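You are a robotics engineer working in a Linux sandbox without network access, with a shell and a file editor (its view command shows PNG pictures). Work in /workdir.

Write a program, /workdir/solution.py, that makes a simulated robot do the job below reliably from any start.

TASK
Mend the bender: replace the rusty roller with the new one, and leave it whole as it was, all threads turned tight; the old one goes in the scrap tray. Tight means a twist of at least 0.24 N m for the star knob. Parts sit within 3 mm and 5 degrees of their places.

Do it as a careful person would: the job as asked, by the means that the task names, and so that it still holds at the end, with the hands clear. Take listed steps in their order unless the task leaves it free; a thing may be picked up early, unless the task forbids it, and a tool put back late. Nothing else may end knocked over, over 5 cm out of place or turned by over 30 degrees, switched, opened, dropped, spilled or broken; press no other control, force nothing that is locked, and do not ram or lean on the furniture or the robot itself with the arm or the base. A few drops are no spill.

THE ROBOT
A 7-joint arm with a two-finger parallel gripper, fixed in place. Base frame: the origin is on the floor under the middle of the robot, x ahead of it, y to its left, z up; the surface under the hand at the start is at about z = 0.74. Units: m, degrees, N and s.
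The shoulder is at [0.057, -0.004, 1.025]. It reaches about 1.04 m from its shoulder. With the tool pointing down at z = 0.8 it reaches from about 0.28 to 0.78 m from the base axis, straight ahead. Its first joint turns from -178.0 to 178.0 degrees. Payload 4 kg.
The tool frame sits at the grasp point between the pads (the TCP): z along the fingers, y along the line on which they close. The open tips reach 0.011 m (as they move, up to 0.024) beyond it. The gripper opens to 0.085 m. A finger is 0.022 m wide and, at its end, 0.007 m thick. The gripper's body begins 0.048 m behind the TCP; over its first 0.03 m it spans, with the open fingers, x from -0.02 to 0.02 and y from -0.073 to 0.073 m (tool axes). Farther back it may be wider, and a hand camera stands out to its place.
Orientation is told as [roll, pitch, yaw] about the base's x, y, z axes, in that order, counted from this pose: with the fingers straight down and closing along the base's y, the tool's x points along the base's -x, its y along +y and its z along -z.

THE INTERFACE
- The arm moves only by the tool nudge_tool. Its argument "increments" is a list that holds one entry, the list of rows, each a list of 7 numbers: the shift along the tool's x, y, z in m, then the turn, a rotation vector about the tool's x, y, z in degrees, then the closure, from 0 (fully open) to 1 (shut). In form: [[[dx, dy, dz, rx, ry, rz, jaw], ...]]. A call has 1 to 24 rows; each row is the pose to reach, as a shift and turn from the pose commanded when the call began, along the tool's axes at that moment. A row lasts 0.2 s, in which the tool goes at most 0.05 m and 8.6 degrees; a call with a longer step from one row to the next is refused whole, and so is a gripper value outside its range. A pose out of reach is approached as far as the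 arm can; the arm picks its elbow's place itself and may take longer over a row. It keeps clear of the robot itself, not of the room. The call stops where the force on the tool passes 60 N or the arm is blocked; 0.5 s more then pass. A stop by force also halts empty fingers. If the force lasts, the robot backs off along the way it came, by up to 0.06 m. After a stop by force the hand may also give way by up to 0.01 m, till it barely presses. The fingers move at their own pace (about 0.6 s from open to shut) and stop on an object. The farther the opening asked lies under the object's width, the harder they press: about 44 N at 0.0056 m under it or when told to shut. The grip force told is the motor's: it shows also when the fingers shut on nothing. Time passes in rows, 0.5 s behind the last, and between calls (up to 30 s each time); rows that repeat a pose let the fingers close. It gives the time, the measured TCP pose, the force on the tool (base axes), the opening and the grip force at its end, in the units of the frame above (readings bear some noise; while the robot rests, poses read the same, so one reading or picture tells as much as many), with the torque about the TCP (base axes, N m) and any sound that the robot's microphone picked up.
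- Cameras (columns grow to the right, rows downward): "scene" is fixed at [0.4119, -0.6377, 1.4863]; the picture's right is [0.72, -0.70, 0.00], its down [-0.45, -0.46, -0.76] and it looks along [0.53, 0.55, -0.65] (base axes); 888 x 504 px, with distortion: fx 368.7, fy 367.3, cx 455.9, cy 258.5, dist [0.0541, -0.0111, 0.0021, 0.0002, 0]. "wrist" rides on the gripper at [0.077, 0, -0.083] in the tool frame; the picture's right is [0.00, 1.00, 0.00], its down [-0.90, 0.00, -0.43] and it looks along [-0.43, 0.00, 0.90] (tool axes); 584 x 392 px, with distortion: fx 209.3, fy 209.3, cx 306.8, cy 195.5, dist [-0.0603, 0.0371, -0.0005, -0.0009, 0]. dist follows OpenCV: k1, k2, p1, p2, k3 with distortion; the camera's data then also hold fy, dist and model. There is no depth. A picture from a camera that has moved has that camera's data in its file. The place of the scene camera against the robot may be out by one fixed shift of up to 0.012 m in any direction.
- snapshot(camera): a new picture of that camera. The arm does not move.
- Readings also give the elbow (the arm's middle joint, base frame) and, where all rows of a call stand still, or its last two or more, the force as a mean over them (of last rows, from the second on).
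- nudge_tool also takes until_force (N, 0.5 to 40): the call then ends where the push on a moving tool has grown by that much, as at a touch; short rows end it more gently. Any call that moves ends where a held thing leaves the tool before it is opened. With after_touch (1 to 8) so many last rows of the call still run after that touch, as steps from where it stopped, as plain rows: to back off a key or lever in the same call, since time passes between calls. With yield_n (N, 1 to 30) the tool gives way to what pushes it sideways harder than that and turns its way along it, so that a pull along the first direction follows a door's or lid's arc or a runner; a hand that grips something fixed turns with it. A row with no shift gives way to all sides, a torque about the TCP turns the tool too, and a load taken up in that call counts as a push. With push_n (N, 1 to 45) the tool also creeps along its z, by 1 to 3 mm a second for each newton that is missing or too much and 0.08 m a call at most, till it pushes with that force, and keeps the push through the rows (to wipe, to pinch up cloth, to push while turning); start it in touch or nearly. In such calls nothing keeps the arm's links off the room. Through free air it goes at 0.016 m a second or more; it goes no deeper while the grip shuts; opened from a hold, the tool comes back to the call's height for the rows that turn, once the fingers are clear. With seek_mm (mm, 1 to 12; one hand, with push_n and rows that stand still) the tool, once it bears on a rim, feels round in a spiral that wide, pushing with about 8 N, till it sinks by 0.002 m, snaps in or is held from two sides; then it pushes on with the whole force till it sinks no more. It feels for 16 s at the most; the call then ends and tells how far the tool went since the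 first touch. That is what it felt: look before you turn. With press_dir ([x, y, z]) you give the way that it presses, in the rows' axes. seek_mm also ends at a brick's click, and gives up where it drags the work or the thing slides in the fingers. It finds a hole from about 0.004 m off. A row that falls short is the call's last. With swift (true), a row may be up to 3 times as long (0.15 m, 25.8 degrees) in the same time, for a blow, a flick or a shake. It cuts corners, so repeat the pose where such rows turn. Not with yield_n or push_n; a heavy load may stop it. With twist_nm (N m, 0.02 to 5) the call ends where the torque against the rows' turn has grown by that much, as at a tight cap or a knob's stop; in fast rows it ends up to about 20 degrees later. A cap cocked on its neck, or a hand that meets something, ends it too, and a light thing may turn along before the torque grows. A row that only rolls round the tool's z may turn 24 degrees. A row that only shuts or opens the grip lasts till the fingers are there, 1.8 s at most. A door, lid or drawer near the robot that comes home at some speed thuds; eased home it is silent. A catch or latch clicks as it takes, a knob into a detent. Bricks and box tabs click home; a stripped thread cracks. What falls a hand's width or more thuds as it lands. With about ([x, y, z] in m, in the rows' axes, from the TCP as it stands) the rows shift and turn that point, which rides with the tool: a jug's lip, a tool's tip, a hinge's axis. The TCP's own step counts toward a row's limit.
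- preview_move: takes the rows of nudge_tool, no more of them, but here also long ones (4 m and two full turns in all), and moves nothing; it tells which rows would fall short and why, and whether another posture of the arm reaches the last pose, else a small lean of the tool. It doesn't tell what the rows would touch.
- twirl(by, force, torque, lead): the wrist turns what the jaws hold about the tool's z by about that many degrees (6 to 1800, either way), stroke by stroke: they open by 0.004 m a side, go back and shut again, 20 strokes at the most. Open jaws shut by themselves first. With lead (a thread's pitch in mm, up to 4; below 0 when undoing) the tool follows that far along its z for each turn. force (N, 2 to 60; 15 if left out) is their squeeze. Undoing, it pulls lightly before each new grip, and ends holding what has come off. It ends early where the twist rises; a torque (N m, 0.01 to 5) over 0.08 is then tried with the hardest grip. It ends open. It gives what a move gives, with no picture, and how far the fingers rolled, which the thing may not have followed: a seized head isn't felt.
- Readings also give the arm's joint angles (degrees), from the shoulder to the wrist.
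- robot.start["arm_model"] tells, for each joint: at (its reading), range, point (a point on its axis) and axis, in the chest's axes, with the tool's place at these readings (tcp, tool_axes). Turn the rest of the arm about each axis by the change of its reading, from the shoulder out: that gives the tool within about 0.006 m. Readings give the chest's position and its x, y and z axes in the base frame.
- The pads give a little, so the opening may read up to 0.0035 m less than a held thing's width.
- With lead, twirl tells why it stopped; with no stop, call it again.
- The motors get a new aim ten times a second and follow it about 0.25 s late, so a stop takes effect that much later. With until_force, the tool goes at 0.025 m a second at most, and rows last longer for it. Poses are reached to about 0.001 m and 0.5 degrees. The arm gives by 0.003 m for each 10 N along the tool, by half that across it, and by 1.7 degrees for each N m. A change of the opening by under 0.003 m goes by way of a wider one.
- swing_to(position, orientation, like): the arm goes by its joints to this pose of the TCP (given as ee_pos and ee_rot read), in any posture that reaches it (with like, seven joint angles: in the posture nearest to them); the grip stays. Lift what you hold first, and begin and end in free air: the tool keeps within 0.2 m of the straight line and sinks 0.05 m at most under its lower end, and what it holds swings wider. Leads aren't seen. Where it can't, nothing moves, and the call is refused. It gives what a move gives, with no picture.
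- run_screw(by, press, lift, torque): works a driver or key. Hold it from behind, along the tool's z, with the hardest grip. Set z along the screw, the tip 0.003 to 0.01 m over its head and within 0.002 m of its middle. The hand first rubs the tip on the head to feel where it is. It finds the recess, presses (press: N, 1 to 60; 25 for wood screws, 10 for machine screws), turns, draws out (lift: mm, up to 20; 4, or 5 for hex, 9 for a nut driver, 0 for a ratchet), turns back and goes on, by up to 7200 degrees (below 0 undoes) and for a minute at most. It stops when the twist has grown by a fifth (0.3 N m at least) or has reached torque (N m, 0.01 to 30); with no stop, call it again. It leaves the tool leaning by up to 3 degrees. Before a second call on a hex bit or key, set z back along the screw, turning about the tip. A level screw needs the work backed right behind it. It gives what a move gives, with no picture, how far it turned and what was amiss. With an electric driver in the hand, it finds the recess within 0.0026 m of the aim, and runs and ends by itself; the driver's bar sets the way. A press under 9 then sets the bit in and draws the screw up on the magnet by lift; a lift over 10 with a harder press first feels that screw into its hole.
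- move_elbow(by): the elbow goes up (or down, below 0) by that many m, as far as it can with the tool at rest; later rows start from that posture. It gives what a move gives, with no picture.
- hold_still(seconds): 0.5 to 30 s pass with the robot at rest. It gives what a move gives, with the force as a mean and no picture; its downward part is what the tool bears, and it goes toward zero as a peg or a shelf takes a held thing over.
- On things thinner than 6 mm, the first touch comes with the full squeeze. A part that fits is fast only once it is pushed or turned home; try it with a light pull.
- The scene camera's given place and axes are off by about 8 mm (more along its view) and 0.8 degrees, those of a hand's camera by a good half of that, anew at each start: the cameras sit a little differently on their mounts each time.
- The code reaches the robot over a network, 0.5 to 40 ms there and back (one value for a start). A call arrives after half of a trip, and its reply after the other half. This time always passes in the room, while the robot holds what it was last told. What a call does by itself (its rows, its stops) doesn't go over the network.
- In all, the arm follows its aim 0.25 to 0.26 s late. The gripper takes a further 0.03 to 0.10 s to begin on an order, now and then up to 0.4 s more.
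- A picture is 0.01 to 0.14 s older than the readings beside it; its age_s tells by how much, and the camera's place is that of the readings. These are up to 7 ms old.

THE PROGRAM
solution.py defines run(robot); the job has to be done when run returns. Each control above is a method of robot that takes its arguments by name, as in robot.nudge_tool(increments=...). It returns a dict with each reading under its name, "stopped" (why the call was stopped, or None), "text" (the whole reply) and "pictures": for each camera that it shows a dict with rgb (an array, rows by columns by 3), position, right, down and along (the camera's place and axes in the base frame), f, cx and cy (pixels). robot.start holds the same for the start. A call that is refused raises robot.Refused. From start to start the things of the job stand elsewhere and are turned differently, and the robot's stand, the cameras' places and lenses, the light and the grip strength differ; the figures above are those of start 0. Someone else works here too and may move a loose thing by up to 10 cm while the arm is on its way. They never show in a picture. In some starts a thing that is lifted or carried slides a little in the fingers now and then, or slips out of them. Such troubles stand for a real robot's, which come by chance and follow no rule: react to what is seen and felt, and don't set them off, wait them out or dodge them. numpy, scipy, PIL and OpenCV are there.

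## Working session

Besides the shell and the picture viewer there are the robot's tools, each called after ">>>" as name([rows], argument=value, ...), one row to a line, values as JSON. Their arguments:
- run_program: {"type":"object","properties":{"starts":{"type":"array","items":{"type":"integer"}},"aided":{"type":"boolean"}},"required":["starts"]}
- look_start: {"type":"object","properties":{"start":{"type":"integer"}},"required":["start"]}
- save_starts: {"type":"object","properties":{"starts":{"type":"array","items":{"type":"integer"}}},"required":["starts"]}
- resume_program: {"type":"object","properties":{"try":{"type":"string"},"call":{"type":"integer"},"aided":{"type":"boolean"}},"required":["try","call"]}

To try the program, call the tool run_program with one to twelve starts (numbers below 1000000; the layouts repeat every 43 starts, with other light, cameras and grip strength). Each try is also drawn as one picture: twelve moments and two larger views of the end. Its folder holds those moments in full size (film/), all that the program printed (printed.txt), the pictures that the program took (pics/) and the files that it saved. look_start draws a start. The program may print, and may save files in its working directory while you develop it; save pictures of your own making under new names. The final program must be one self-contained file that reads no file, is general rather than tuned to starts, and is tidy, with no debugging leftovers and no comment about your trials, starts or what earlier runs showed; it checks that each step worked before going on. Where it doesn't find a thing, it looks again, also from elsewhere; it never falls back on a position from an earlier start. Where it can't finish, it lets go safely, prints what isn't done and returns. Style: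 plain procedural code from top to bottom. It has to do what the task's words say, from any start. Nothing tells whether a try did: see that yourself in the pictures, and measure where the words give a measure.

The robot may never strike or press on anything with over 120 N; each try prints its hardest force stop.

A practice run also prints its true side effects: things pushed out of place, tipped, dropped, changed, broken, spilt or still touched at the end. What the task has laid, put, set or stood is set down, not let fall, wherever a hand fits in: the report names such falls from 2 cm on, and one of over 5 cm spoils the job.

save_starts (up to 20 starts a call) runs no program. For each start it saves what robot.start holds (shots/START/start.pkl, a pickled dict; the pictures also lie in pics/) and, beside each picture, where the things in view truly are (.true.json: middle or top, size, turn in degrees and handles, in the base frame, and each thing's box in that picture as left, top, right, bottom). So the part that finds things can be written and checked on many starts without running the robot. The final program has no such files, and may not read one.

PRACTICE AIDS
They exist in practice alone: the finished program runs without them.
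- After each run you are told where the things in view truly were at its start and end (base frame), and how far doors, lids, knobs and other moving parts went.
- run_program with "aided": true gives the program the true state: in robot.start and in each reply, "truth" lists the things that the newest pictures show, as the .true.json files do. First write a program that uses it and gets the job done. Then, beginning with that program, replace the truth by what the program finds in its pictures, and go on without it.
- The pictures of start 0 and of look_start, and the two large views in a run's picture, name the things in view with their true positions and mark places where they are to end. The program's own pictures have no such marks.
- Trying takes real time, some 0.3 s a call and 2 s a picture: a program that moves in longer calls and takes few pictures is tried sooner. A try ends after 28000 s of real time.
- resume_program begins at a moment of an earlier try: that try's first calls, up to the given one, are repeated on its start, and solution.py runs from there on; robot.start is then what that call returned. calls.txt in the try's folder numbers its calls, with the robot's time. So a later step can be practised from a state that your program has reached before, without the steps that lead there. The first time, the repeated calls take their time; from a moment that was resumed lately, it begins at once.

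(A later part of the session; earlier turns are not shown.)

```bash
cd /workdir && cat src/b_vis.py src/c_fit.py
```

```text
# ---------------------------------------------------------------- pictures

def prepare(picture, tool=None):
    """A picture with its colours scaled so that the bench top is white.

    For a wrist picture, tool is the place and the axes of the tool that carried the camera.
    """
    rgb = picture["rgb"].astype(np.float32) + 1.0
    pixels = cv2.blur(rgb, (5, 5))[::3, ::3].reshape(-1, 3)
    pixels = pixels[(pixels[:, 0] > 90) & (pixels[:, 0] < 252)]
    wood = np.array([200.0, 170.0, 138.0])
    for band in (0.09, 0.05, 0.03):
        alike = np.abs(pixels[:, 1:] / pixels[:, :1] - wood[1:] / wood[0]).max(1) < band
        if alike.sum() > 200:
            wood = np.median(pixels[alike], 0)
    shown = np.ones(rgb.shape[:2], np.float32)
    if tool is not None:
        shown[int(picture["cy"] + 0.14 * picture["fy"]):] = 0.0  # the fingers begin here
    return {"image": rgb / wood.astype(np.float32), "shown": shown, "picture": picture, "tool": tool}


def camera(view, lens=None):
    """Place and axes of the view's camera; lens corrects how the wrist camera sits."""
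    picture = view["picture"]
    if view["tool"] is None:
        return picture["position"], np.array([picture[k] for k in ("right", "down", "along")]).T
    lens = state["lens"] if lens is None else lens
    position, axes = view["tool"]
    return (position + axes @ (CAMERA_PLACE + CAMERA_AXES @ lens[:3]),
            axes @ CAMERA_AXES @ Rotation.from_rotvec(lens[3:]).as_matrix())


def project(view, points, lens=None):
    """Pixels of points of the base frame; far outside the picture for points out of view."""
    position, axes = camera(view, lens)
    local = (points - position) @ axes
    x, y = np.moveaxis(local[..., :2] / np.maximum(local[..., 2:], 1e-3), -1, 0)
    picture = view["picture"]
    k1, k2, p1, p2, k3 = picture["dist"]
    r2 = x * x + y * y
    scale = 1 + r2 * (k1 + r2 * (k2 + r2 * k3))
    pixels = np.stack([x * scale + 2 * p1 * x * y + p2 * (r2 + 2 * x * x),
                       y * scale + 2 * p2 * x * y + p1 * (r2 + 2 * y * y)], -1)
    pixels = pixels * [picture["f"], picture["fy"]] + [picture["cx"], picture["cy"]]
    pixels[r2 > 3.2] = -1000.0
    return pixels


def sample(image, pixels):
    """The image at a two-dimensional array of pixels; zero outside."""
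    pixels = pixels.astype(np.float32)
    return cv2.remap(image, pixels[..., 0], pixels[..., 1], cv2.INTER_LINEAR)


def ramp(value, low, high):
    """0 at low, 1 at high."""
    return np.clip((value - low) / (high - low), 0.0, 1.0)


def likeness(view, grid, height, colour):
    """How well each point of a level grid matches a colour, and whether the view shows it."""
    pixels = project(view, np.dstack([grid, np.full(grid.shape[:2], height)]))
    red, green, blue = np.moveaxis(sample(view["image"], pixels), -1, 0)
    cool = (blue - red) / (blue + red + 0.03)
    leafy = (green - red) / (green + red + 0.03)
    light = (red + green + blue) / 3
    grey = ramp(cool, 0.07, 0.12) * ramp(cool, 0.33, 0.28)
    yellow = ramp(cool, -0.12, -0.22) * ramp(leafy, -0.16, -0.10) * ramp(light, 0.12, 0.2)
    glare = ramp(sample(view["picture"]["rgb"], pixels)[..., 1], 238.0, 250.0)
    match = {"teal": ramp(cool, 0.24, 0.30) * ramp(leafy, 0.15, 0.20),
             "yellow": yellow,
             "brass": np.maximum(yellow, glare),
             "rust": ramp(cool, -0.08, -0.16) * ramp(leafy, -0.09, -0.14),
             "steel": grey * ramp(light, 0.3, 0.4),
             "tin": grey,
             "black": np.maximum(grey * ramp(light, 0.8, 0.65), ramp(light, 0.22, 0.15)),
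             "any": np.maximum(ramp(np.abs(cool), 0.1, 0.14), ramp(light, 0.2, 0.15))}[colour]
    shown = sample(view["shown"], pixels) > 0.99
    return (match * shown).astype(np.float32), shown.astype(np.float32)


def match_shape(match, shown, shape, angle, step, rim, shift=(0.0, 0.0)):
    """For each place of a turned shape: the mean match inside it less that in a rim around it."""
    offsets = level_grid((0, 0), np.linalg.norm(shape["half"]) + np.hypot(*shift) + 1.5 * rim, step)
    distance = outside(shape, offsets - turn(angle)[:2, :2] @ shift, angle)
    inner = ramp(distance, step / 2, -step / 2)
    if not np.ndim(shape["half"]):
        inner = inner * (np.linalg.norm(offsets, axis=2) > 0.008)
    means = []
    for weights in (inner, ramp(distance, -step / 2, step / 2) * (distance < rim)):
        weights = (weights / weights.sum()).astype(np.float32)
        seen = cv2.filter2D(shown, -1, weights, borderType=cv2.BORDER_CONSTANT)
        total = cv2.filter2D(match, -1, weights, borderType=cv2.BORDER_CONSTANT)
        means.append(total / np.maximum(seen, 0.7))
    return means[0] - means[1]


def spot_bender(view, centre, half, step):
    """Score and rough frame of the best match for a teal plate under a yellow bar."""
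    grid = level_grid(centre, half, step)
    teal = likeness(view, grid, PLATE_TOP, "teal")
    yellow = likeness(view, grid, KINDS["knob"]["seat"], "yellow")
    yellow = (cv2.dilate(yellow[0], np.ones((3, 3))), yellow[1])
    plate = {"half": (np.ptp(PLATE_U) / 2, PLATE_V)}
    best = (0.0, None)
    for angle in range(-180, 180, 5):
        on_plate = match_shape(*teal, plate, angle, step, 0.03, (np.mean(PLATE_U), 0.0))
        on_bar = match_shape(*yellow, {"half": (0.02, 0.05)}, angle, step, 0.03)
        score = np.maximum(on_plate, 0) * np.sqrt(np.maximum(on_bar, 0))
        at = np.unravel_index(score.argmax(), score.shape)
        if score[at] > best[0]:
            best = (float(score[at]), np.array([*grid[at], angle]))
    return best


def spot_things(view, kind, centre, half, base=TABLE, tilt=0):
    """Likely places of things of a kind that rest at height base: (score, pose), best first."""
    shape = shape_of(kind, tilt)
    step = 0.004 if kind == "tray" else 0.002
    grid = level_grid(centre, half + np.linalg.norm(shape["half"]) + 0.02, step)
    match, shown = likeness(view, grid, base + shape.get("widest", shape["height"]), shape["colour"])
    angles = range(0, shape["symmetry"], 12 if kind == "knob" else 4)
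    scores = np.array([match_shape(match, shown, shape, a, step, 0.012) for a in angles])
    score = scores.max(0) * (np.linalg.norm(grid - centre[:2], axis=2) < half)
    found = []
    while len(found) < 4 and score.max() > 0.4:
        at = np.unravel_index(score.argmax(), score.shape)
        angle = angles[scores[:, at[0], at[1]].argmax()]
        found.append((float(score[at]), np.array([*grid[at], base, angle, tilt])))
        score[outside(shape, grid - grid[at], angle) < 0.015] = 0.0
    return found

# ---------------------------------------------------------------- outlines
# An outline is an array of rows: a point on the edge of a level face, the way the edge runs
# there (with the face on its left), and the depth of the wall that may show below it.

def rectangle(u_range, v_half, height, counts, wall=0.0):
    """Outline of a level rectangle, short of its corners."""
    near, far = u_range
    corners = np.array([(far, -v_half), (far, v_half), (near, v_half), (near, -v_half)])
    rows = []
    for start, end, count in zip(corners, np.roll(corners, -1, 0), counts * 2):
        way = (end - start) / np.linalg.norm(end - start)
        rows += [[*point, height, *way, 0.0, wall]
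                 for point in np.linspace(start + 0.004 * way, end - 0.004 * way, count)]
    return np.array(rows)


def circle(radius, height, count, v=0.0, lobes=0.0, wall=0.0):
    """Outline of a level disc, or of a five-lobed star."""
    a = np.linspace(0, 2 * np.pi, count, endpoint=False)
    points = (radius + lobes * np.cos(5 * a))[:, None] * np.stack([np.cos(a), np.sin(a)], 1)
    ways = np.roll(points, -1, 0) - np.roll(points, 1, 0)
    ways /= np.linalg.norm(ways, axis=1, keepdims=True)
    return np.column_stack([points + [0.0, v], np.full(count, height), ways,
                            np.zeros(count), np.full(count, wall)])


def seen_outline(view, outline, position, axes, lens=None):
    """Pixels and outward normals of an outline whose frame has this place and these axes."""
    points, ways = outline[:, :3] @ axes.T + position, outline[:, 3:6] @ axes.T
    facing = (np.cross(ways, axes[:, 2]) * (camera(view)[0] - points)).sum(1) > 0
    points = points - (facing * outline[:, 6])[:, None] * axes[:, 2]
    pixels = project(view, points, lens)
    normals = (project(view, points + 0.0005 * ways, lens) - pixels)[:, ::-1] * [-1, 1]
    return pixels, normals / np.maximum(np.linalg.norm(normals, axis=1, keepdims=True), 1e-9)


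def find_edges(view, pixels, normals, reach, tone):
    """How far along each normal the colour changes most, and by how much.

    tone weighs red, green and blue so that the inside is the higher; None takes any change.
    """
    steps = np.arange(-reach - 1.5, reach + 1.6, 0.5)
    sideways = normals[:, None, ::-1] * [1, -1]
    line = pixels[:, None] + steps[:, None] * normals[:, None]
    profile = sum(sample(view["image"], line + k * sideways) for k in (-0.7, 0.0, 0.7)) / 3
    change = profile[:, :-4] - profile[:, 4:]
    strength = np.linalg.norm(change, axis=2) if tone is None else change @ tone
    rows, best = np.arange(len(pixels)), strength[:, 1:-1].argmax(1) + 1
    before, peak, after = (strength[rows, best + k] for k in (-1, 0, 1))
    offset = steps[best + 2] + 0.25 * (after - before) / np.maximum(2 * peak - before - after, 1e-6)
    height, width = view["image"].shape[:2]
    inside = (line.min(1) > 1).all(1) & (line.max(1) < [width - 2, height - 2]).all(1)
    return offset, peak * (inside & (peak >= before) & (peak >= after))


def fit_outline(views, draw, start, spread, reaches, tone=None):
    """Adjust the numbers x till the pixels of draw(view, x) lie on edges in all views.

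    spread tells how far off each number may be at the start. Returns x and, for each view,
    the share of the outline that found its edge.
    """
    start, spread = np.array(start, float), np.array(spread, float)
    scaled = np.zeros(len(start))
    for reach in reaches:
        drawn = [draw(view, start + scaled * spread) for view in views]
        offset, strength = np.hstack([find_edges(view, *lines, reach, tone)
                                      for view, lines in zip(views, drawn)])
        pixels, normals = np.hstack(drawn)
        used = strength > 0.06

        def misfit(trial):
            moved = np.vstack([draw(view, start + trial * spread)[0] for view in views]) - pixels
            return np.where(used, (moved * normals).sum(1) - offset, 0.0)

        scaled = least_squares(lambda trial: np.r_[misfit(trial), 0.3 * trial], scaled,
                               loss="cauchy", f_scale=0.15 * reach, max_nfev=12).x
    good = used & (np.abs(misfit(scaled)) < 0.8)
    return start + scaled * spread, good.reshape(len(views), -1).mean(1)


def calibrate(views, rough):
    """Fit the bender's plate in wrist views; gives its frame and how the camera really sits."""
    plate = rectangle(PLATE_U, PLATE_V, PLATE_TOP, (26, 20), PLATE_TOP - TABLE)

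    def draw(view, x):
        return seen_outline(view, plate, [x[0], x[1], 0.0], turn(x[2]), x[3:])

    spread = [0.005, 0.005, 2.0] + [0.003] * 3 + [0.008] * 3
    x, shares = fit_outline(views, draw, [*rough, *np.zeros(6)], spread, (10, 6, 3, 2),
                            np.array([-1.0, 0.0, 1.0]))
    return x[:3], x[3:], shares


def outline_of(kind, holes=True):
    """Outline of the top face of a kind of part, over the middle of its underside."""
    shape = KINDS[kind]
    half, height = shape["half"], shape["height"]
    if kind == "bar":
        rim = rectangle((-half[0], half[0]), half[1], height, (24, 8))
    elif kind == "knob":
        rim = circle(half, height, 60, lobes=shape["lobes"], wall=0.009)
    else:
        rim = circle(half, height, 48)
    places = (-POST_V, POST_V) if kind == "bar" else (0.0,)
    return np.vstack([rim] + [circle(shape["hole"], height, 16, v) for v in places if holes])


def fit_part(views, kind, guess, holes=True):
    """Pose of a level part from its edges, and the share of them that the poorest view shows."""
    outline = outline_of(kind, holes)
    x, shares = fit_outline(views, lambda view, x: seen_outline(view, outline, x[:3], turn(x[3])),
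                            guess[:4], [0.003, 0.003, 0.004, 5.0], (5, 3, 2))
    return np.array([*x, 0.0]), shares.min()
```

```bash
cd /workdir && cat src/d_move.py src/e_find.py
```

```text
# ---------------------------------------------------------------- reach and room

def tool_axes(yaw, lean):
    """Axes of the tool when it is turned by yaw and then leaned by a rotation vector."""
    return rotation(lean) @ turn(yaw) @ TOOL_DOWN


def pitched(yaw, pitch):
    """The lean that tips the camera's side of the hand up by a pitch."""
    return pitch * turn(yaw)[:, 1]


def middle_yaw(point):
    """The yaw at which the last joint is in the middle of its range: the camera is outermost."""
    x, y = point[:2] - state["shoulder"][:2]
    return np.degrees(np.arctan2(y, x)) - 180.0


def work_yaw(point, offset=-90.0):
    """A yaw against the bender, as far as the last joint allows; at -90 the fingers close across the bar."""
    middle = middle_yaw(point)
    return float(np.clip(nearest(state["bender"][2] + offset, middle, 360), middle - ROLL, middle + ROLL))


def in_reach(point, lean):
    """Whether the arm can bring the leaning tool to a point."""
    wrist = point + state["hand length"] * rotation(lean) @ UP
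    return np.linalg.norm(wrist - state["shoulder"]) < 0.955 * state["arm length"]


def lean_to_reach(point):
    """The least lean outwards that brings a point in reach, or None."""
    leans = (pitched(middle_yaw(point), pitch) for pitch in range(41))
    return next((lean for lean in leans if in_reach(point, lean)), None)


def column(centre, radius, top):
    """Points (x, y, top) around a round obstacle."""
    return circle(radius, top, 16)[:, :3] + at_height(centre, 0.0)


def crank():
    """Points (x, y, top) on the bender's crank and the roller under it."""
    hub, handle = from_bender([CRANK_HUB, CRANK_HANDLE])
    return np.vstack([column(hub, 0.028, TABLE + 0.055), column(handle, 0.014, TABLE + 0.195)]
                     + [column(spot, 0.014, TABLE + 0.122) for spot in np.linspace(hub, handle, 8)])


def obstacles(name, pose=None):
    """Points (x, y, top) on the bender and the loose things, but not on a part or its posts in a pose."""
    plate = rectangle(PLATE_U, PLATE_V, PLATE_TOP + 0.002, (30, 24))
    points = [crank(), np.column_stack([from_bender(plate[:, :2]), plate[:, 2]])]
    for post in from_bender([(0.0, -POST_V), (0.0, POST_V)]):
        if pose is None or outside(KINDS[parts[name]["kind"]], post - pose[:2], pose[3]) > 0:
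            points += [column(post, 0.026, TABLE + 0.055), column(post, 0.018, TABLE + 0.1)]
    for other, part in parts.items():
        if other != name and part["pose"] is not None and not part["mounted"]:
            shape, place = KINDS[part["kind"]], part["pose"]
            grid = level_grid(place, 0.1, 0.004)
            edge = grid[np.abs(outside(shape, grid - place[:2], place[3])) < 0.002]
            points.append(np.column_stack([edge, np.full(len(edge), place[2] + shape["height"])]))
    return np.vstack(points)


def clearance(points, position, axes, opening):
    """Least distance between obstacles and the hand with what it holds."""
    boxes = HAND + [(-0.011, 0.011, opening / 2 + 0.009, -0.024), (-0.018, 0.018, opening / 2 + 0.028, 0.018)]
    if state["held"]:
        shape, (ahead, _, beyond) = state["held"]["shape"], state["held"]["centre"]
        length = np.max(shape["half"])
        boxes.append((ahead - length, ahead + length, opening / 2, -beyond - shape["height"] / 2))
    x, y, z = ((points - position) @ axes).T
    gaps = [[np.maximum(near - x, x - far), np.abs(y) - half, height + z] for near, far, half, height in boxes]
    return np.linalg.norm(np.maximum(gaps, 0.0), axis=1).min()


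def safe_height(spot, yaw, lean):
    """Height of the TCP at which the hand clears the bender at a spot."""
    room = clearance(crank(), at_height(spot, CARRY), tool_axes(yaw, lean), state["reading"]["width"])
    return CARRY if room > 0.015 else OVER_CRANK


# ---------------------------------------------------------------- moving the arm

def tool_pose():
    """Measured place and axes of the tool."""
    reading = state["reading"]
    turned = Rotation.from_euler("xyz", reading["ee_rot"], degrees=True).as_matrix()
    return np.array(reading["ee_pos"], float), turned @ TOOL_DOWN


def between(first, second):
    """Rotation vector that takes the first axes to the second, along the first."""
    return Rotation.from_matrix(first.T @ second).as_rotvec(degrees=True)


def attitude():
    """Commanded yaw and lean; the yaw counts whole turns as the last joint does."""
    position, axes = state["aim"]
    lean = np.cross(-UP, axes[:, 2])
    size = np.linalg.norm(lean)
    lean = lean * np.degrees(np.arcsin(size)) / max(size, 1e-9)
    level = rotation(-lean) @ axes @ TOOL_DOWN
    yaw = np.degrees(np.arctan2(level[1, 0], level[0, 0]))
    return nearest(yaw, middle_yaw(position) + state["reading"]["joint angles"][6], 360), lean


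def nudge(rows, **options):
    """Run rows (shift, turn, closure) and keep track of the commanded pose; True if not stopped."""
    rows = np.array(rows, float)
    position, axes = state["aim"]
    state["reading"] = state["robot"].nudge_tool(increments=[rows.tolist()], **options)
    state["jaw"] = rows[-1, 6]
    stopped, shift = state["reading"]["stopped"], axes @ rows[-1, :3]
    if not stopped and "push_n" not in options:
        state["aim"] = (position + shift, axes @ rotation(rows[-1, 3:6]))
    elif "until_force" in options and shift.any():
        done = (tool_pose()[0] - position) @ shift / (shift @ shift)
        state["aim"] = (position + done * shift, axes @ rotation(done * rows[-1, 3:6]))
    else:
        state["aim"] = tool_pose()
    return not stopped


def jaw_around(width):
    """The closure at which the fingers pass easily around a width."""
    return max(0.0, 1.0 - (width + SLACK) / FULL_OPENING)


def set_jaw(jaw, rest=0):
    """Open or shut the fingers where the hand is."""
    nudge([[0.0] * 6 + [jaw]] * (1 + rest))


def glide(point, yaw, lean, step, rest=0, **options):
    """Go in a straight line, by steps of a length; True if nothing stopped the hand."""
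    while True:
        (position, axes), (yaw_now, lean_now) = state["aim"], attitude()
        way, by_yaw, by_lean = point - position, yaw - yaw_now, lean - lean_now
        count = int(max(np.linalg.norm(way) / step, (abs(by_yaw) + np.linalg.norm(by_lean)) / 8)) + 1
        rows = [[*axes.T @ way * f, *between(axes, tool_axes(yaw_now + f * by_yaw, lean_now + f * by_lean)),
                 state["jaw"]] for f in np.arange(1, min(count, 20) + 1) / count]
        if count <= 20:
            return nudge(rows + rows[-1:] * rest, **options)
        if not nudge(rows, **options):
            return False


def straight_to(height):
    """The point at a height straight over or under the TCP."""
    return at_height(state["aim"][0], height)


def feel(point, force=4.0, step=0.005):
    """Go on with care; True if the hand got there without meeting that force."""
    return glide(point, *attitude(), step, until_force=force)


def move(point, yaw, lean, rest=3):
    """Go through free air; True if the hand arrived."""
    for attempt in range(4):
        if not glide(point, yaw, lean, 0.03 if state["held"] else 0.04, rest):
            break
        (position, axes), (aimed, aimed_axes) = tool_pose(), state["aim"]
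        error = between(aimed_axes, axes)
        if np.linalg.norm(position - aimed) < (0.003 if rest else 0.008) and np.abs(error).max() < 2.0:
            if rest:
                state["aim"] = (aimed + 0.4 * (position - aimed), aimed_axes @ rotation(0.4 * error))
            return True
        if attempt:
            state["reading"] = state["robot"].move_elbow(by=0.3)
        state["aim"], rest = tool_pose(), max(rest, 2)
    return False


def travel(point, yaw, lean):
    """Go up, across and down to a point; True if the hand arrived."""
    start, end = (state["aim"][0], *attitude()), (point, yaw, lean)
    height = max(safe_height(*pose) for pose in zip(*map(np.linspace, start, end)))
    for spot, stop_yaw, stop_lean in (start, end):
        stop = at_height(spot, height)
        if not in_reach(stop, stop_lean) and lean_to_reach(stop) is not None:
            stop_lean = lean_to_reach(stop)
        if spot[2] < height - 0.004 and not move(stop, stop_yaw, stop_lean, rest=0):
            return False
    return move(point, yaw, lean)


def relax():
    """Give way till the hand no longer presses down or sideways on anything."""
    for _ in range(4):
        set_jaw(state["jaw"], rest=2)
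        force = np.array(state["reading"].get("mean force", state["reading"]["force"]))
        force[2] = max(force[2], 0.0)
        if np.abs(force).max() < 2.0:
            break
        nudge([[*state["aim"][1].T @ (force * GIVE), 0.0, 0.0, 0.0, state["jaw"]]])
    state["aim"] = tool_pose()


def snapshot():
    """A view from the wrist camera."""
    set_jaw(state["jaw"])
    return prepare(state["robot"].snapshot(camera="wrist")["pictures"]["wrist"], tool_pose())


def look_down(spot, height=CARRY, yaw=None):
    """A view from the wrist camera, as nearly over a spot as the arm gets it with the TCP at a height."""
    if yaw is None:
        yaw = work_yaw(spot) if in_reach(at_height(spot, height), LEVEL) else middle_yaw(spot)
    lean = LEVEL
    for _ in range(4):
        point = at_height(spot - (tool_axes(yaw, lean) @ CAMERA_PLACE)[:2], height)
        point[2] = max(height, safe_height(point, yaw, lean))
        while lean_to_reach(point) is None:
            point[:2] += 0.05 * (state["shoulder"] - point)[:2]
        lean = lean_to_reach(point)
    travel(point, yaw, lean)
    return snapshot()


# ---------------------------------------------------------------- finding things

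def begin(robot):
    """Take the arm's measures, and bring its elbow up and its wrist to the middle of its range."""
    model = robot.start["arm_model"]
    joints = np.array(model["point"])
    parts.clear()
    state.update({"robot": robot, "reading": robot.start, "jaw": 0.0, "held": None, "lens": np.zeros(6),
                  "shoulder": robot.start["chest position"] + joints[1] @ robot.start["chest axes"],
                  "arm length": np.linalg.norm(np.diff(joints[[1, 3, 5]], axis=0), axis=1).sum(),
                  "hand length": np.linalg.norm(joints[5] - model["tcp"])})
    state["aim"] = tool_pose()
    point = straight_to(HIGH)
    yaw = middle_yaw(point)
    move(point, *attitude(), rest=0)
    state["reading"] = robot.swing_to(position=point.tolist(), orientation=[0.0, 0.0, nearest(yaw, 0, 360)],
                                      like=[yaw + 180.0, 15.0, 0.0, 75.0, 0.0, 90.0, 0.0])
    state["aim"] = tool_pose()


def wide_views():
    """Views of the room from the scene camera and from the wrist, at one lookout after another."""
    for heading in (None, 0, -50, 50, -100, 100):
        if heading is not None:
            point = turn(heading) @ [0.5, 0.0, HIGH]
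            move(point, middle_yaw(point), LEVEL)
        yield prepare(state["robot"].snapshot(camera="scene")["pictures"]["scene"])
        yield snapshot()


def survey_bender():
    """Measure the bender and the wrist camera from several sides; gives the views, or None."""
    views = []
    for u, v, height, offset in LOOKOUTS:
        spot = from_bender([u, v])
        views.append(look_down(spot, TABLE + height, work_yaw(spot, offset)))
        if len(views) == 1:
            score, state["bender"] = spot_bender(views[0], spot, 0.3, 0.004)
            if score < 0.25:
                return None
    frame, lens, shares = calibrate(views, state["bender"])
    if np.median(shares) < 0.55 or shares.min() < 0.3:
        return None
    state["bender"], state["lens"] = frame, lens
    return views


def find_bender():
    """Look around till the bender is found and measured; gives the views of it."""
    for view in wide_views():
        score, state["bender"] = spot_bender(view, (0.0, 0.0), 0.95, 0.006)
        views = survey_bender() if score > 0.2 else None
        if views:
            return views
        move(straight_to(HIGH), *attitude(), rest=0)
    raise RuntimeError("the bender was not found")


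def seat_of(name):
    """Pose of a part in its place in the bender."""
    part = parts[name]
    return np.array([*from_bender([0.0, part["post"]]), KINDS[part["kind"]]["seat"], state["bender"][2], 0.0])


def take_stock(views):
    """List the parts: which post the rusty roller is on, and where the loose things seem to be."""
    rust = [sum(likeness(view, level_grid(post, 0.03, 0.002), TABLE + 0.04, "rust")[0].sum() for view in views)
            for post in from_bender([(0.0, -POST_V), (0.0, POST_V)])]
    if max(rust) < 2 * min(rust) + 20:
        raise RuntimeError("it is not clear which roller is the rusty one")
    post = POST_V if rust[1] > rust[0] else -POST_V
    for name, kind, v in (("first knob", "knob", post), ("second knob", "knob", -post), ("bar", "bar", 0.0),
                          ("collar", "collar", post), ("rusty roller", "rusty", post)):
        parts[name] = {"kind": kind, "post": v, "mounted": True}
        parts[name]["pose"] = seat_of(name)
    for name, kind in (("tray", "tray"), ("new roller", "roller")):
        parts[name] = {"kind": kind, "post": post, "mounted": False, "pose": None}
        found = [each for view in views[:4] for each in candidates(view, name, view["tool"][0], 0.45)]
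        score, pose = max(found, key=lambda each: each[0], default=(0.0, None))
        parts[name]["pose"] = pose if score > 0.7 else None
    for name in ("first knob", "second knob"):
        inspect_post(name)


def in_tray(spot, margin):
    """Whether a spot lies this far inside the tray."""
    tray = parts["tray"]["pose"]
    return tray is not None and outside(KINDS["tray"], spot[:2] - tray[:2], tray[3]) < -margin


def on_plate(spot, margin):
    """Whether a spot lies on the bender's plate or within a margin round it."""
    u, v = to_bender(spot[:2])
    return PLATE_U[0] - margin < u < PLATE_U[1] + margin and abs(v) < PLATE_V + margin


def ground(spot):
    """Height of what a loose part would lie on there."""
    return PLATE_TOP if on_plate(spot, 0.0) else TABLE + 0.004 * in_tray(spot, 0.0)


def taken(name, pose):
    """Whether what was spotted there belongs to the bender, or is another part of the same kind."""
    kind = parts[name]["kind"]
    posts = [] if kind == "bar" else from_bender([(0.0, -POST_V), (0.0, POST_V), CRANK_HUB])
    twins = [part["pose"] for other, part in parts.items() if other != name and part["kind"] == kind]
    return any(apart(pose, post) < 0.03 for post in posts) or any(apart(pose, twin) < 0.02 for twin in twins)


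def on_bench(view, kind, pose):
    """Whether the bench's wood shows round most of a spotted thing."""
    grid = level_grid(pose, np.linalg.norm(KINDS[kind]["half"]) + 0.05, 0.004)
    ring = np.abs(outside(KINDS[kind], grid - pose[:2], pose[3]) - 0.03) < 0.01
    other, shown = likeness(view, grid, TABLE, "any")
    return (shown - other)[ring].mean() > 0.6


def candidates(view, name, centre, half, base=TABLE, tilt=0):
    """Spots in reach where a view may show a loose part: (score, pose), best first."""
    kind = parts[name]["kind"]
    return [(score, pose) for score, pose in spot_things(view, kind, centre, half, base, tilt)
            if lean_to_reach(at_height(pose, CARRY)) is not None and not taken(name, pose)
            and (on_plate(pose, 0.04) or in_tray(pose, 0.0) or on_bench(view, kind, pose))]


def search_views(spot):
    """Wide views of the bench: first around a spot, then farther and farther from it."""
    spots = from_bender([(-0.1, v) for v in (-0.45, -0.2, 0.05, 0.3, 0.55)] + [(0.1, 0.3), (0.05, 0.05)])
    for each in [beside(spot, 0.0, 0.05)] + sorted(spots, key=lambda other: apart(other, spot)):
        yield look_down(each, OVER_CRANK + 0.02)


def examine(name, guess):
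    """Look straight down on where a loose part is thought to be; its pose and the view, or None."""
    kind, view = parts[name]["kind"], look_down(guess[:2])
    found = [each for tilt in ((0,) if kind == "bar" else (0, 90))
             for each in candidates(view, name, guess, 0.06, ground(guess), tilt)]
    found.sort(key=lambda each: -each[0])
    for _, pose in found:
        pose[2] = ground(pose)
        fitted, share = fit_part([view], kind, pose) if not pose[4] else (pose, 0.0)
        if share > 0.55:
            return fitted, view
    return (found[0][1], view) if found and found[0][0] > 0.7 else None


def locate(name):
    """Find a loose part, where it was last or else anywhere on the bench; gives the view from over it."""
    part, tried = parts[name], []
    last = part["pose"]
    found = None if last is None else examine(name, last)
    views = search_views(from_bender([-0.1, 0.1]) if last is None else last)
    while not found:
        view = next(views, None)
        if view is None:
            raise RuntimeError(f"the {name} was not found")
        for score, guess in candidates(view, name, view["tool"][0], 0.45):
            if not found and all(apart(guess, other) > 0.02 for other in tried):
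                tried.append(guess)
                found = examine(name, guess)
    part["pose"], view = found
    return view


def inspect_post(name):
    """Look whether a part is up on the bender at its post, and note its pose; True if it is home."""
    part, seat = parts[name], seat_of(name)
    kind, part["mounted"] = part["kind"], False
    for offset, way in ((-90.0, 1.0), (-180.0, -1.0)):
        views = [look_down(beside(seat, 0.0, way * v), yaw=work_yaw(seat, offset)) for v in (0.06, -0.01)]
        found = [each for rise in (0.0, 0.008, 0.02) for each in spot_things(views[1], kind, seat, 0.04, seat[2] + rise)]
        if not found:
            continue
        score, rough = max(found, key=lambda each: each[0])
        pose, share = fit_part(views, kind, rough, holes=False)
        if share > 0.45 or score > 0.55:
            pose = pose if share > 0.45 else rough
            centred = apart(pose, seat) < 0.0035
            home = centred and pose[2] < seat[2] + 0.0045
            pose[:2] = seat[:2] if centred else pose[:2]
            pose[2] = seat[2] if home else max(pose[2], seat[2])
            part["pose"], part["mounted"] = pose, True
            return home
    return False
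```

```bash
cd /workdir && cat src/f_task.py src/z_dev.py
```

```text
# ---------------------------------------------------------------- taking hold and letting go

def plan_grip(name, pose, wish=None):
    """Place of the TCP, yaw and lean to hold a part in a pose, in reach and clear of other things.

    A part that does not stand upright is taken with the camera tipped down towards its top,
    so that tipping the camera up rights it.
    """
    kind, middle = parts[name]["kind"], middle_yaw(pose)
    shape, points = shape_of(kind, pose[4]), obstacles(name, pose)
    wish = work_yaw(pose) if wish is None else wish
    first, period = {"knob": (pose[3], 36), "bar": (pose[3] - 90, 180)}.get(kind, (wish, 10))
    if pose[4] == 90:
        first, period = pose[3] - 180, shape["symmetry"]
    plans = []
    for exact in np.arange(middle - 180 + (first - middle + 180) % period, middle + 180, period):
        yaw = np.clip(exact, middle - ROLL, middle + ROLL)
        spot = pose[:2] + (kind == "bar") * BAR_GRIP * turn(yaw)[:2, 0]
        for pitch in range(PITCHES[0], 41, 5):
            lean, slant = pitched(yaw, pitch), np.radians(abs(pitch))
            axes = tool_axes(yaw, lean)
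            bite = max(shape["grip"], 0.001 + 0.012 * np.cos(slant) + 0.011 * np.sin(slant))
            point = at_height(spot, pose[2] + bite) - BITE * axes[:, 2]
            if in_reach(at_height(point, max(CARRY, point[2] + 0.08)), lean):
                tight = max(0.005 - clearance(points, point, axes, shape["width"] + SLACK), 0.0) / 0.005
                missed = sum(abs(yaw - other) < 25 for other in parts[name].get("missed", ()))
                cost = (300 * tight + 60 * missed + 5 * abs(yaw - exact) + abs(yaw - wish) / 30
                        + 2 * abs(pitch - PITCHES[0] * (pose[4] > 0)))
                plans.append((cost, point, yaw, lean))
    if not plans:
        raise RuntimeError(f"the {name} is out of reach")
    return min(plans, key=lambda plan: plan[0])[1:]


def held_centre():
    """Where the middle of the held part is."""
    position, axes = tool_pose()
    return position + axes @ state["held"]["centre"]


def holds(name):
    """Whether the fingers are shut on a part; if they have lost it, note where."""
    if state["reading"]["stopped"]:
        set_jaw(1.0, rest=1)
    if abs(state["reading"]["width"] - KINDS[parts[name]["kind"]]["width"]) < 0.0045:
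        return True
    if state["held"]:
        parts[name]["pose"][:2] = held_centre()[:2]
        state["held"] = None
    return False


def close_on(name):
    """Shut the fingers on a part, and note how it sits in them; True if they have it."""
    set_jaw(1.0)
    if not holds(name):
        return False
    kind, pose = parts[name]["kind"], parts[name]["pose"]
    position, axes = tool_pose()
    centre = pose[:3] + UP * shape_of(kind, pose[4])["height"] / 2
    state["held"] = {"shape": KINDS[kind], "centre": axes.T @ (centre - position) * [1.0, 0.0, 1.0],
                     "tilt": pose[4] + np.degrees(np.arcsin(axes[2, 0]))}
    return True


def grasp(name, point, yaw):
    """Come down around a part and shut the fingers; a yaw that fails is avoided from then on."""
    if feel(point) and close_on(name):
        return True
    parts[name].setdefault("missed", []).append(yaw)
    return False


def let_go():
    """Open the fingers a little and rise clear."""
    set_jaw(min(state["jaw"], jaw_around(state["reading"]["width"])))
    state["held"] = None
    for _ in range(3):
        if state["aim"][0][2] > CARRY - 0.002 or glide(straight_to(CARRY), *attitude(), 0.015):
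            break


def put_down():
    """Lower whatever is between the shut fingers till it touches, and let go."""
    if state["jaw"] == 1.0 and state["reading"]["width"] > 0.004:
        feel(straight_to(TABLE + 0.01))
    let_go()


def pick_loose(name):
    """Find a loose part, look at it again from close by, and shut the fingers on it."""
    part = parts[name]
    above = locate(name)
    point, yaw, lean = plan_grip(name, part["pose"])
    if not (travel(at_height(point, CARRY), yaw, lean) and feel(point + 0.065 * UP)):
        return False
    view, kind, pose = snapshot(), part["kind"], part["pose"]
    fitted, share = fit_part([above, view], kind, pose) if not pose[4] else (pose, 0.0)
    if share > 0.5:
        rise = fitted[2] - ground(fitted)
        fitted[4] = 180 * (kind == "knob" and rise < -KNOB_BOSS / 2)
        fitted[2] -= rise * (rise < 0.004)
        part["pose"] = fitted
    elif not spot_things(view, kind, pose, 0.006, pose[2], pose[4]):
        return False
    point, yaw, lean = plan_grip(name, part["pose"], yaw)
    return move(point + 0.065 * UP, yaw, lean, rest=2) and grasp(name, point, yaw)


def take_hold(name):
    """Get a part into the fingers, free to be lifted; True if it is."""
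    part = parts[name]
    state["jaw"] = jaw_around(KINDS[part["kind"]]["width"])
    if not part["mounted"]:
        return pick_loose(name)
    if part["kind"] == "knob" and apart(part["pose"], seat_of(name)) < 0.002:
        return unscrew(name)
    point, yaw, lean = plan_grip(name, part["pose"])
    return travel(at_height(point, CARRY), yaw, lean) and grasp(name, point, yaw)


def lift(name):
    """Lift the held part, with care where a stud runs through it; True if it came along."""
    if parts[name]["mounted"]:
        underside = held_centre()[2] - state["held"]["shape"]["height"] / 2
        clear = state["aim"][0][2] + STUD_TOP + 0.012 - underside
        for _ in range(3):
            if feel(straight_to(clear), force=15.0) or not holds(name):
                break
            relax()
        else:
            return False
        parts[name]["mounted"] = False
    return holds(name) and carry(name, state["aim"][0], *attitude())


def carry(name, spot, yaw, lean):
    """Take the hand to the height of carrying over a spot; True if the part came there with it."""
    arrived = travel(at_height(spot, CARRY), yaw, lean)
    return holds(name) and arrived


def upright_lean(yaw):
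    """The lean at which the held part is as nearly upright as the hand can bring it."""
    return pitched(yaw, np.clip(state["held"]["tilt"], *PITCHES))


def resting_point(place, yaw, lean):
    """Where the TCP is when the held part rests on a place."""
    held, axes = state["held"], tool_axes(yaw, lean)
    up = axes @ rotation([0.0, -held["tilt"], 0.0]) @ -UP
    height = held["shape"]["height"] * abs(up[2]) + held["shape"]["width"] * np.hypot(up[0], up[1])
    return place[:3] + UP * height / 2 - axes @ held["centre"]


# ---------------------------------------------------------------- on the bench and in the tray

def set_down(name, spot, yaw, lean):
    """Carry the held part over a spot, lower it till it stands and let go; True if it does so."""
    point = resting_point(at_height(spot, ground(spot)), yaw, lean)
    if not carry(name, point, yaw, lean):
        return False
    touched = not (feel(point + 0.012 * UP) and feel(point - 0.02 * UP, force=3.0, step=0.002))
    if holds(name) and touched and tool_pose()[0][2] < point[2] + 0.016:
        parts[name]["pose"] = np.array([*held_centre()[:2], ground(spot), yaw + 90.0, 0.0])
        let_go()
        return True
    if state["held"]:
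        carry(name, point, yaw, lean)
    return False


def free_spot(name, blocked):
    """The spot in front of the bender, with room around it, that is nearest to the part's post."""
    part = parts[name]
    wish = {"knob": (-0.12, 2.6 * part["post"]), "bar": (-0.13, 0.0)}.get(part["kind"], (-0.2, part["post"]))
    spots = np.array([(u, v) for u in np.arange(-0.21, -0.105, 0.01) for v in np.arange(-0.3, 0.31, 0.01)])
    points = to_bender(np.vstack([obstacles(name)[:, :2], *blocked]))
    room = outside(KINDS[part["kind"]], points[None] - spots[:, None], 0.0).min(1)
    needed = 0.045 + 0.001 * np.linalg.norm(upright_lean(0.0))
    cost = np.linalg.norm(spots - wish, axis=1) + 20 * np.maximum(needed - room, 0.0)
    return from_bender(spots[cost.argmin()])


def park(name):
    """Stand the held part on a spot of the bench that is seen to be free; True if it stands there."""
    shape, blocked = KINDS[parts[name]["kind"]], []
    for _ in range(5):
        spot = free_spot(name, blocked)
        yaw = work_yaw(spot)
        view = look_down(beside(spot, 0.1, 0.02), yaw=yaw)
        if not holds(name):
            return False
        grid = level_grid(spot, 0.14, 0.003)
        things = cv2.erode(likeness(view, grid, TABLE + 0.005, "any")[0], np.ones((3, 3))) > 0.7
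        things &= to_bender(grid)[..., 0] < to_bender(spot)[0] + 0.05
        blocked.append(grid[things])
        if not (things & (outside(shape, grid - spot, state["bender"][2]) < 0.025)).any():
            done = set_down(name, spot, yaw, upright_lean(yaw))
            if not state["held"]:
                return done
            blocked.append(spot[None])
    raise RuntimeError(f"there is no free place to put the {name} down")


def find_tray(name):
    """Look for the tray with a part in the hand; False if that has slipped out meanwhile."""
    tray = parts["tray"]
    front = from_bender([-0.1, -0.27]) if tray["pose"] is None else beside(tray["pose"], -0.1, 0.03)
    view, views = look_down(front, CARRY + 0.02, work_yaw(front)), search_views(front)
    while view is not None:
        if not holds(name):
            return False
        found = candidates(view, "tray", view["tool"][0], 0.45)
        if found and found[0][0] > 0.7:
            tray["pose"] = found[0][1]
            return True
        view = next(views, None)
    raise RuntimeError("the scrap tray was not found")


def scrapped(name):
    """Look whether a part lies in the tray."""
    tray, part = parts["tray"], parts[name]
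    view = look_down(tray["pose"][:2], CARRY + 0.05)
    trays = spot_things(view, "tray", tray["pose"], 0.15)
    if trays:
        tray["pose"] = trays[0][1]
    found = spot_things(view, part["kind"], tray["pose"], 0.1, ground(tray["pose"]))
    if found:
        part["pose"] = found[0][1]
    return bool(trays and found) and in_tray(part["pose"], 0.015)


def scrap(name):
    """Stand the held part in the scrap tray; True if it is then seen there."""
    if not find_tray(name):
        return False
    spot = parts["tray"]["pose"][:2]
    return set_down(name, spot, work_yaw(spot), lean_to_reach(at_height(spot, CARRY))) and scrapped(name)


# ---------------------------------------------------------------- on the posts

def slide_on(name):
    """Lower the held part over its post, feeling for it where it catches; True if it is down and let go."""
    part, seat = parts[name], seat_of(name)
    seat[2] += KNOB_LEAD_IN * (part["kind"] == "knob")
    yaw = plan_grip(name, seat)[1]
    lean = upright_lean(yaw)
    point = resting_point(seat, yaw, lean)
    if not carry(name, point, yaw, lean):
        return False
    feel(point + UP * (STUD_TOP + 0.006 - seat[2]))
    seeks, part["mounted"] = 0, True
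    while holds(name) and seeks < 4:
        before = tool_pose()[0][2]
        feel(straight_to(point[2] - 0.004), force=5.0, step=0.003)
        height = tool_pose()[0][2]
        relax()
        if not holds(name):
            break
        if height < point[2] + 0.006:
            let_go()
            part["pose"] = np.array([*seat[:3], yaw + 90.0 * (part["kind"] == "bar"), 0.0])
            return True
        if height > before - 0.002:
            seeks += 1
            nudge([[0.0] * 6 + [1.0]] * 3, push_n=9.0, seek_mm=4.0)
    if state["held"] and not lift(name):
        put_down()
    return False


def mount(name):
    """Put the held part in its place in the bender; True if it is then seen there."""
    return slide_on(name) and inspect_post(name)


def rolls(by, step, jaw, sink=0.0):
    """Rows that roll the tool, clockwise from above where by is over 0."""
    return [[0.0, 0.0, sink, 0.0, 0.0, np.sign(by) * angle, jaw] for angle in range(step, abs(by) + 1, step)]


def straddle(name, roll):
    """Bring the open fingers down around a knob on its stud, with the last joint near a roll."""
    pose = parts[name]["pose"]
    state["jaw"] = jaw_around(KINDS["knob"]["width"])
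    point = at_height(seat_of(name), pose[2] + KINDS["knob"]["grip"] + BITE)
    return travel(at_height(point, CARRY), nearest(pose[3], middle_yaw(pose) + roll, 36), LEVEL) and feel(point)


def follow_thread(end):
    """Move the shut fingers by one stroke's worth of thread towards a height of the knob."""
    most = THREAD * STROKE / 360
    sink = state["aim"][0][2] - (end + KINDS["knob"]["grip"] + BITE)
    nudge([[0.0, 0.0, np.clip(sink, -most, most), 0.0, 0.0, 0.0, 1.0]])


def unscrew(name):
    """Turn a knob off its stud, stroke by stroke; True if a light pull then shows it free in the hand."""
    if not straddle(name, -STROKE / 2):
        return False
    wide, pull = state["jaw"], 0.005
    parts[name]["pose"][2] = KINDS["knob"]["seat"] + KNOB_LEAD_IN
    for _ in range(20):
        if not close_on(name):
            return False
        nudge(rolls(-STROKE, 24, 1.0))
        follow_thread(parts[name]["pose"][2] + 0.001)
        height = tool_pose()[0][2]
        nudge([[0.0, 0.0, -pull, 0.0, 0.0, 0.0, 1.0]] * 3)
        if not holds(name):
            return False
        if tool_pose()[0][2] > height + 0.003 and state["reading"]["force"][2] > -3.0:
            return True
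        state["held"] = None
        nudge([[0.0, 0.0, pull, 0.0, 0.0, 0.0, jaw] for jaw in (1.0, wide)] + rolls(STROKE, 24, wide, pull))
    return False


def screw_down(name):
    """Turn a knob that is on its stud till the twist rises, and let go; True if it did rise."""
    if not straddle(name, STROKE / 2):
        return False
    wide = state["jaw"]
    for _ in range(18):
        set_jaw(1.0)
        if not holds(name):
            return False
        follow_thread(KINDS["knob"]["seat"])
        if not nudge(rolls(STROKE, 18, 1.0), twist_nm=0.15):
            let_go()
            return True
        nudge([[0.0] * 6 + [wide]] + rolls(-STROKE, 24, wide))
    return False


def tighten(name):
    """Turn a knob on by small steps, and let go; True if it took the twist that makes it tight.

    The pads may slip from one lobe to the next, so the twist is judged over three steps.
    """
    if not straddle(name, 45.0):
        return False
    idle, twists, best = state["reading"]["torque"][2], [0.0, 0.0], 0.0
    set_jaw(1.0)
    while best < TIGHT and len(twists) < 40 and holds(name):
        nudge([[0.0] * 5 + [3.0, 1.0]] * 2)
        twists.append(state["reading"]["torque"][2] - idle)
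        best = max(best, np.mean(twists[-3:]))
    let_go()
    return best > TIGHT_ENOUGH


def fasten(name):
    """Put the held knob on its stud and screw it down; once it is seen to be home, turn it tight."""
    if not slide_on(name):
        return False
    for _ in range(3):
        if not (screw_down(name) and inspect_post(name)):
            return False
        if tighten(name):
            return True
    return False


# ---------------------------------------------------------------- the job

def bring(name, deliver):
    """Take a part up and deliver it; whenever it slips or does not go, find it and begin again."""
    part = parts[name]
    for _ in range(10):
        if take_hold(name) and lift(name):
            part["missed"] = []
            if (deliver is park or abs(state["held"]["tilt"]) < 8) and deliver(name):
                return
            if state["held"]:
                park(name)
        put_down()
        if part["mounted"] or apart(part["pose"], seat_of(name)) < 0.05:
            inspect_post(name)
    raise RuntimeError(f"the {name} could not be brought to its place")


def withdraw():
    """Let go safely, and take the hand up and away from the bender."""
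    put_down()
    state["jaw"] = 0.0
    if parts:
        spot = from_bender([-0.15, 0.0])
        travel(at_height(spot, OVER_CRANK), work_yaw(spot), LEVEL)


def run(robot):
    """Take the bender apart as far as its rusty roller, and build it up again with the new one."""
    steps = [("take off", "first knob", park), ("take off", "second knob", park), ("take off", "bar", park),
             ("take off", "collar", park), ("scrap", "rusty roller", scrap), ("put on", "new roller", mount),
             ("put on", "collar", mount), ("put on", "bar", mount), ("screw on", "first knob", fasten),
             ("screw on", "second knob", fasten)]
    try:
        begin(robot)
        take_stock(find_bender())
        while steps:
            bring(*steps[0][1:])
            steps.pop(0)
        if not scrapped("rusty roller"):
            steps.append(("scrap", "rusty roller", scrap))
            bring("rusty roller", scrap)
        print("The bender is mended, and the rusty roller is in the scrap tray.")
    except (RuntimeError, robot.Refused) as trouble:
        print(f"Stopped: {trouble}.")
        print("Not done:", "; ".join(f"{verb} the {name}" for verb, name, _ in steps))
    withdraw()


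# ======== development wrapper
import pickle, sys, traceback, time
DEV = {"depth": 0, "n": 0, "t": 0.0, "calls": 0, "truth": [], "elbow": 9.0, "fmax": 0.0}
def log(*a):
    with open("log.txt", "a") as f:
        print(f"{DEV['t']:.0f}", " " * DEV["depth"], *a, file=f)
def short(x):
    if isinstance(x, np.ndarray): return str(np.round(x, 4).tolist()) if x.size < 10 else "arr"
    if isinstance(x, dict): return "view" if "image" in x else "dict"
    if isinstance(x, (list, tuple)): return "[" + ",".join(short(y) for y in x[:6]) + "]"
    if isinstance(x, float): return f"{x:.4g}"
    return getattr(x, "__name__", str(x))
def traced(fn, quiet):
    def inner(*a, **k):
        if not quiet: log(">", fn.__name__, *[short(x) for x in a])
        DEV["depth"] += 1
        try: r = fn(*a, **k)
        finally: DEV["depth"] -= 1
        if quiet < 2 or not r: log("<", fn.__name__, *([short(x) for x in a if isinstance(x, str)]), "=", short(r))
        return r
    inner.__name__ = fn.__name__
    return inner
for _n in ("survey_bender take_stock examine locate pick_loose take_hold inspect_post bring set_down park find_tray scrap scrapped slide_on "
           "unscrew screw_down tighten fasten lift relax mount straddle").split():
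    globals()[_n] = traced(globals()[_n], 0)
for _n in "spot_bender calibrate candidates spot_things fit_part plan_grip free_spot close_on".split():
    globals()[_n] = traced(globals()[_n], 1)
for _n in "move travel".split():
    globals()[_n] = traced(globals()[_n], 2)
TN = {'knob': 'star knob', 'bar': 'bridge bar', 'collar': 'brass collar', 'roller': 'roller', 'rusty': 'rusty roller'}
class Spy:
    def __init__(self, robot):
        self.robot, self.start, self.Refused = robot, robot.start, robot.Refused
    def __getattr__(self, name):
        def call(**k):
            r = getattr(self.robot, name)(**k)
            DEV["calls"] += 1
            if name == "snapshot":
                DEV["n"] += 1; DEV["truth"] = r.get("truth")
                f, who = sys._getframe(1), []
                while f:
                    if f.f_code.co_name not in ("inner", "snapshot", "look_down", "run", "<listcomp>", "bring") and f.f_code.co_name in globals(): who.append(f.f_code.co_name)
                    f = f.f_back
                tag = f"p{DEV['n']:03d}_{who[0] if who else ''}"
                pic = dict(r["pictures"][k["camera"]]); rgb = pic.pop("rgb")
                cv2.imwrite(tag + ".png", rgb[..., ::-1])
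                rd = state["reading"]
                pickle.dump(dict(pic=pic, ee_pos=rd["ee_pos"], ee_rot=rd["ee_rot"], width=rd["width"], truth=r.get("truth"), camera=k["camera"],
                                 state={q: state.get(q) for q in ("lens", "bender", "held", "shoulder", "arm length", "hand length")}, parts=parts, who=who), open(tag + ".pkl", "wb"))
                log("PIC", tag, [(t["name"], t["centre"], t.get("yaw"), t.get("tilt")) for t in r.get("truth") or [] if "centre" in t and (t.get("tilt") or
                    state.get("held") and np.linalg.norm(np.array(t["centre"]) - rd["ee_pos"]) < 0.045) and "leaf" not in t["name"]] or "")
                if state.get("held") and r.get("truth"):
                    p, ax = tool_pose(); exp = held_centre()
                    t = min([t for t in r["truth"] if "centre" in t], key=lambda t: np.linalg.norm(t["centre"] - exp))
                    log("INHAND", t["name"], "off", np.round(1000 * ax.T @ (t["centre"] - exp), 1), "tilt", t.get("tilt"), "w", rd["width"])
            elif "ee_pos" in r:
                DEV["t"] = r["time_s"]; DEV["elbow"] = min(DEV["elbow"], r["elbow"][2]); DEV["fmax"] = max(DEV["fmax"], np.linalg.norm(r["force"]))
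                known = {"joints allow a turn about the tool's z of", "stopped", "text", "time_s", "ee_pos", "ee_rot", "force", "mean force", "torque", "width",
                         "grasp_force", "joint angles", "elbow", "chest position", "chest axes", "truth", "pictures", "arm_model"}
                ex = {q: v for q, v in r.items() if q not in known and not q.startswith("stopped")}
                opt = {q: v for q, v in k.items() if q != "increments"}
                log(f".{DEV['calls']}", len(k["increments"][0]) if "increments" in k else name, opt or "", r["ee_pos"], r["ee_rot"], "F", r.get("mean force", r["force"]),
                    "Tz", r["torque"][2], "w", r["width"], "j", [round(x) for x in r["joint angles"]][2::4],
                    (r["stopped"] or "").replace("the force on the tool changed by as much as was asked; the commanded pose now lies on the row's line", "TOUCH")[:150], ex or "")
            return r
        return call
def breakaway(name):
    inspect_post(name); straddle(name, -30.0)
    free = state["reading"]["torque"][2]; set_jaw(1.0); tw = []
    for _ in range(14):
        nudge([[0.0] * 5 + [-1.0, 1.0]] * 2); tw.append(round(free - state["reading"]["torque"][2], 2))
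    let_go(); log("BREAK", name, tw); print("breakaway", name, max(tw))
real_run = run
AFTER = []
def run(robot):
    try:
        real_run(Spy(robot))
        log("END elbow", DEV["elbow"], "fmax", round(DEV["fmax"], 1))
        for f in AFTER: f()
    except Exception:
        log(traceback.format_exc()); print(traceback.format_exc()[-600:])
```

```bash
cd /workdir && cat v/knobs.py; cat t_pose.py; cat dv.py; cat exp/slips.py; ls v | head -50; ls runs | tail -30
```

```text
import sys; sys.path.insert(0,'/workdir')
from dv import *
g=src('a','b','c'); globals().update(g)
tiles=[]
for f in sorted(glob.glob('runs/023_*/p*_examine.pkl')+glob.glob('runs/023_*/p*_pick_loose.pkl')+glob.glob('runs/019_start130/p01[78]*.pkl')):
    d=load(f)
    for t in tr(d['truth'],'star knob'):
        if t['tilt']>10:
            d,v=viewof(f,g); c=np.array(t['centre']); cam=camera(v)[0]
            if apart(cam,c)>0.09: continue
            px=project(v,c[None])[0]; im=cv2.imread(f[:-4]+'.png')
            crop=cv2.resize(cv2.getRectSubPix(im,(70,70),tuple(map(float,px))),(175,175),interpolation=cv2.INTER_CUBIC)
            cv2.putText(crop,f"{f[14:17]} {f.split('/')[2][:7]} t{t['tilt']}",(2,12),0,0.42,(0,0,255),1); tiles.append(crop)
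print(len(tiles)); tiles=tiles[:32]; tiles+=[tiles[0]*0]*(-len(tiles)%8)
cv2.imwrite('v/knobs.png',np.vstack([np.hstack(tiles[i:i+8]) for i in range(0,len(tiles),8)]))
from dv import *
g=src('a','b','c','d','e'); globals().update(g)
T={'knob':(0,56,90),'collar':(0,90),'roller':(0,90),'rusty':(0,90)}
files=sorted(glob.glob('runs/02[3-9]_*/p*_examine.pkl')+glob.glob('runs/019_*/p*.pkl'))
for f in files:
    d=load(f)
    if d['camera']!='wrist' or not d['truth']: continue
    for kind in T:
      for t in tr(d['truth'],TN[kind]):
        if 10<t['tilt']<170 and t['centre'][2]<0.78:
            d,v=viewof(f,g); c=np.array(t['centre']); cam=camera(v)[0]
            if apart(cam,c)>0.06 or cam[2]>1.0: continue
            out=[]
            for tilt in T[kind]:
                s=spot_things(v,kind,c,0.012,TABLE,tilt)
                out.append(f"{tilt}: {s[0][0]:.2f} a{s[0][1][3]:.0f} d{1000*apart(s[0][1],c):.0f}"+(f" sh{fit_part([v],kind,s[0][1])[1]:.2f}" if not tilt else '') if s else f'{tilt}: -')
            print(f[5:8],f[14:17],f.split('/')[2][:4],kind,'t',t['tilt'],'off',round(1000*apart(cam,c)),'|',' | '.join(out))
import pickle,json,glob,time,sys
import numpy as np
np.set_printoptions(precision=4,suppress=True,linewidth=220)
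def src(*names):
    g={}
    exec(compile(''.join(open(f).read() for f in sorted(glob.glob('/workdir/src/[a-y]_*.py')) if not names or f.split('/')[-1][0] in names),'src','exec'),g)
    return g
def load(f): return pickle.load(open(f,'rb'))
def tr(truth,name): return [t for t in truth if t['name']==name]
def bframe(truth):
    b=tr(truth,'bridge bar')[0]; return np.array([*b['centre'][:2],b['yaw']+90])

from scipy.spatial.transform import Rotation as Rot
def toolof(d): return np.array(d['ee_pos'],float),Rot.from_euler('xyz',d['ee_rot'],degrees=True).as_matrix()@np.diag([-1.,1,-1])
import cv2
def viewof(f,g):
    d=load(f); pic=dict(d['pic']); pic['rgb']=cv2.imread(f[:-4]+'.png')[...,::-1].copy()
    g['state'].update(d['state']); g['parts'].clear(); g['parts'].update(d['parts'])
    return d,g['prepare'](pic,toolof(d) if d['camera']=='wrist' else None)
TN={'knob':'star knob','bar':'bridge bar','collar':'brass collar','roller':'roller','rusty':'rusty roller','tray':'scrap tray'}
real_lift = lift
def lift(name):
    if "rng" not in DEV:
        DEV["rng"] = rng = np.random.default_rng(int(state["robot"].start["pictures"]["wrist"]["rgb"].sum()))
        DEV["plan"] = set(rng.choice(12, NDROPS, replace=False).tolist()); DEV["lifts"] = 0
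    rng = DEV["rng"]
    ok = real_lift(name); DEV["lifts"] += 1
    if ok and DEV["lifts"] - 1 in DEV["plan"]:
        side = turn(state["bender"][2] + rng.uniform(70, 290))[:, 0] * rng.choice([0.004, 0.012, 0.03, 0.06])
        glide(state["aim"][0] + side - UP * rng.uniform(0, 0.012), *attitude(), 0.02)
        set_jaw(0.1, rest=2); nudge([[0, 0, -0.03, 0, 0, 0, 0.1]] * 4); set_jaw(1.0)
        ok = holds(name)
        truth = state["robot"].robot.snapshot(camera="scene").get("truth") or []
        log("DROP", name, np.round(side[:2], 3), [(to_bender(t["centre"][:2]).round(3).tolist(), t["centre"][2], t["tilt"]) for t in truth if t["name"] == TN[parts[name]["kind"]]])
    return ok
AFTER += [lambda: breakaway("first knob"), lambda: breakaway("second knob")]
g.png
g2.png
g3.png
knobs.png
knobs.py
m1.png
m2.png
018_start120
018_start124
018_start126
018_start91
018_start93
018_start98
019_start129
019_start130
019_start131
019_start132
019_start133
019_start135
019_start137
019_start138
019_start139
019_start140
020_start141
020_start147
020_start148
020_start151
021_start151
022_start141
023_start142
023_start143
023_start144
023_start145
023_start146
023_start149
023_start150
023_start152
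```

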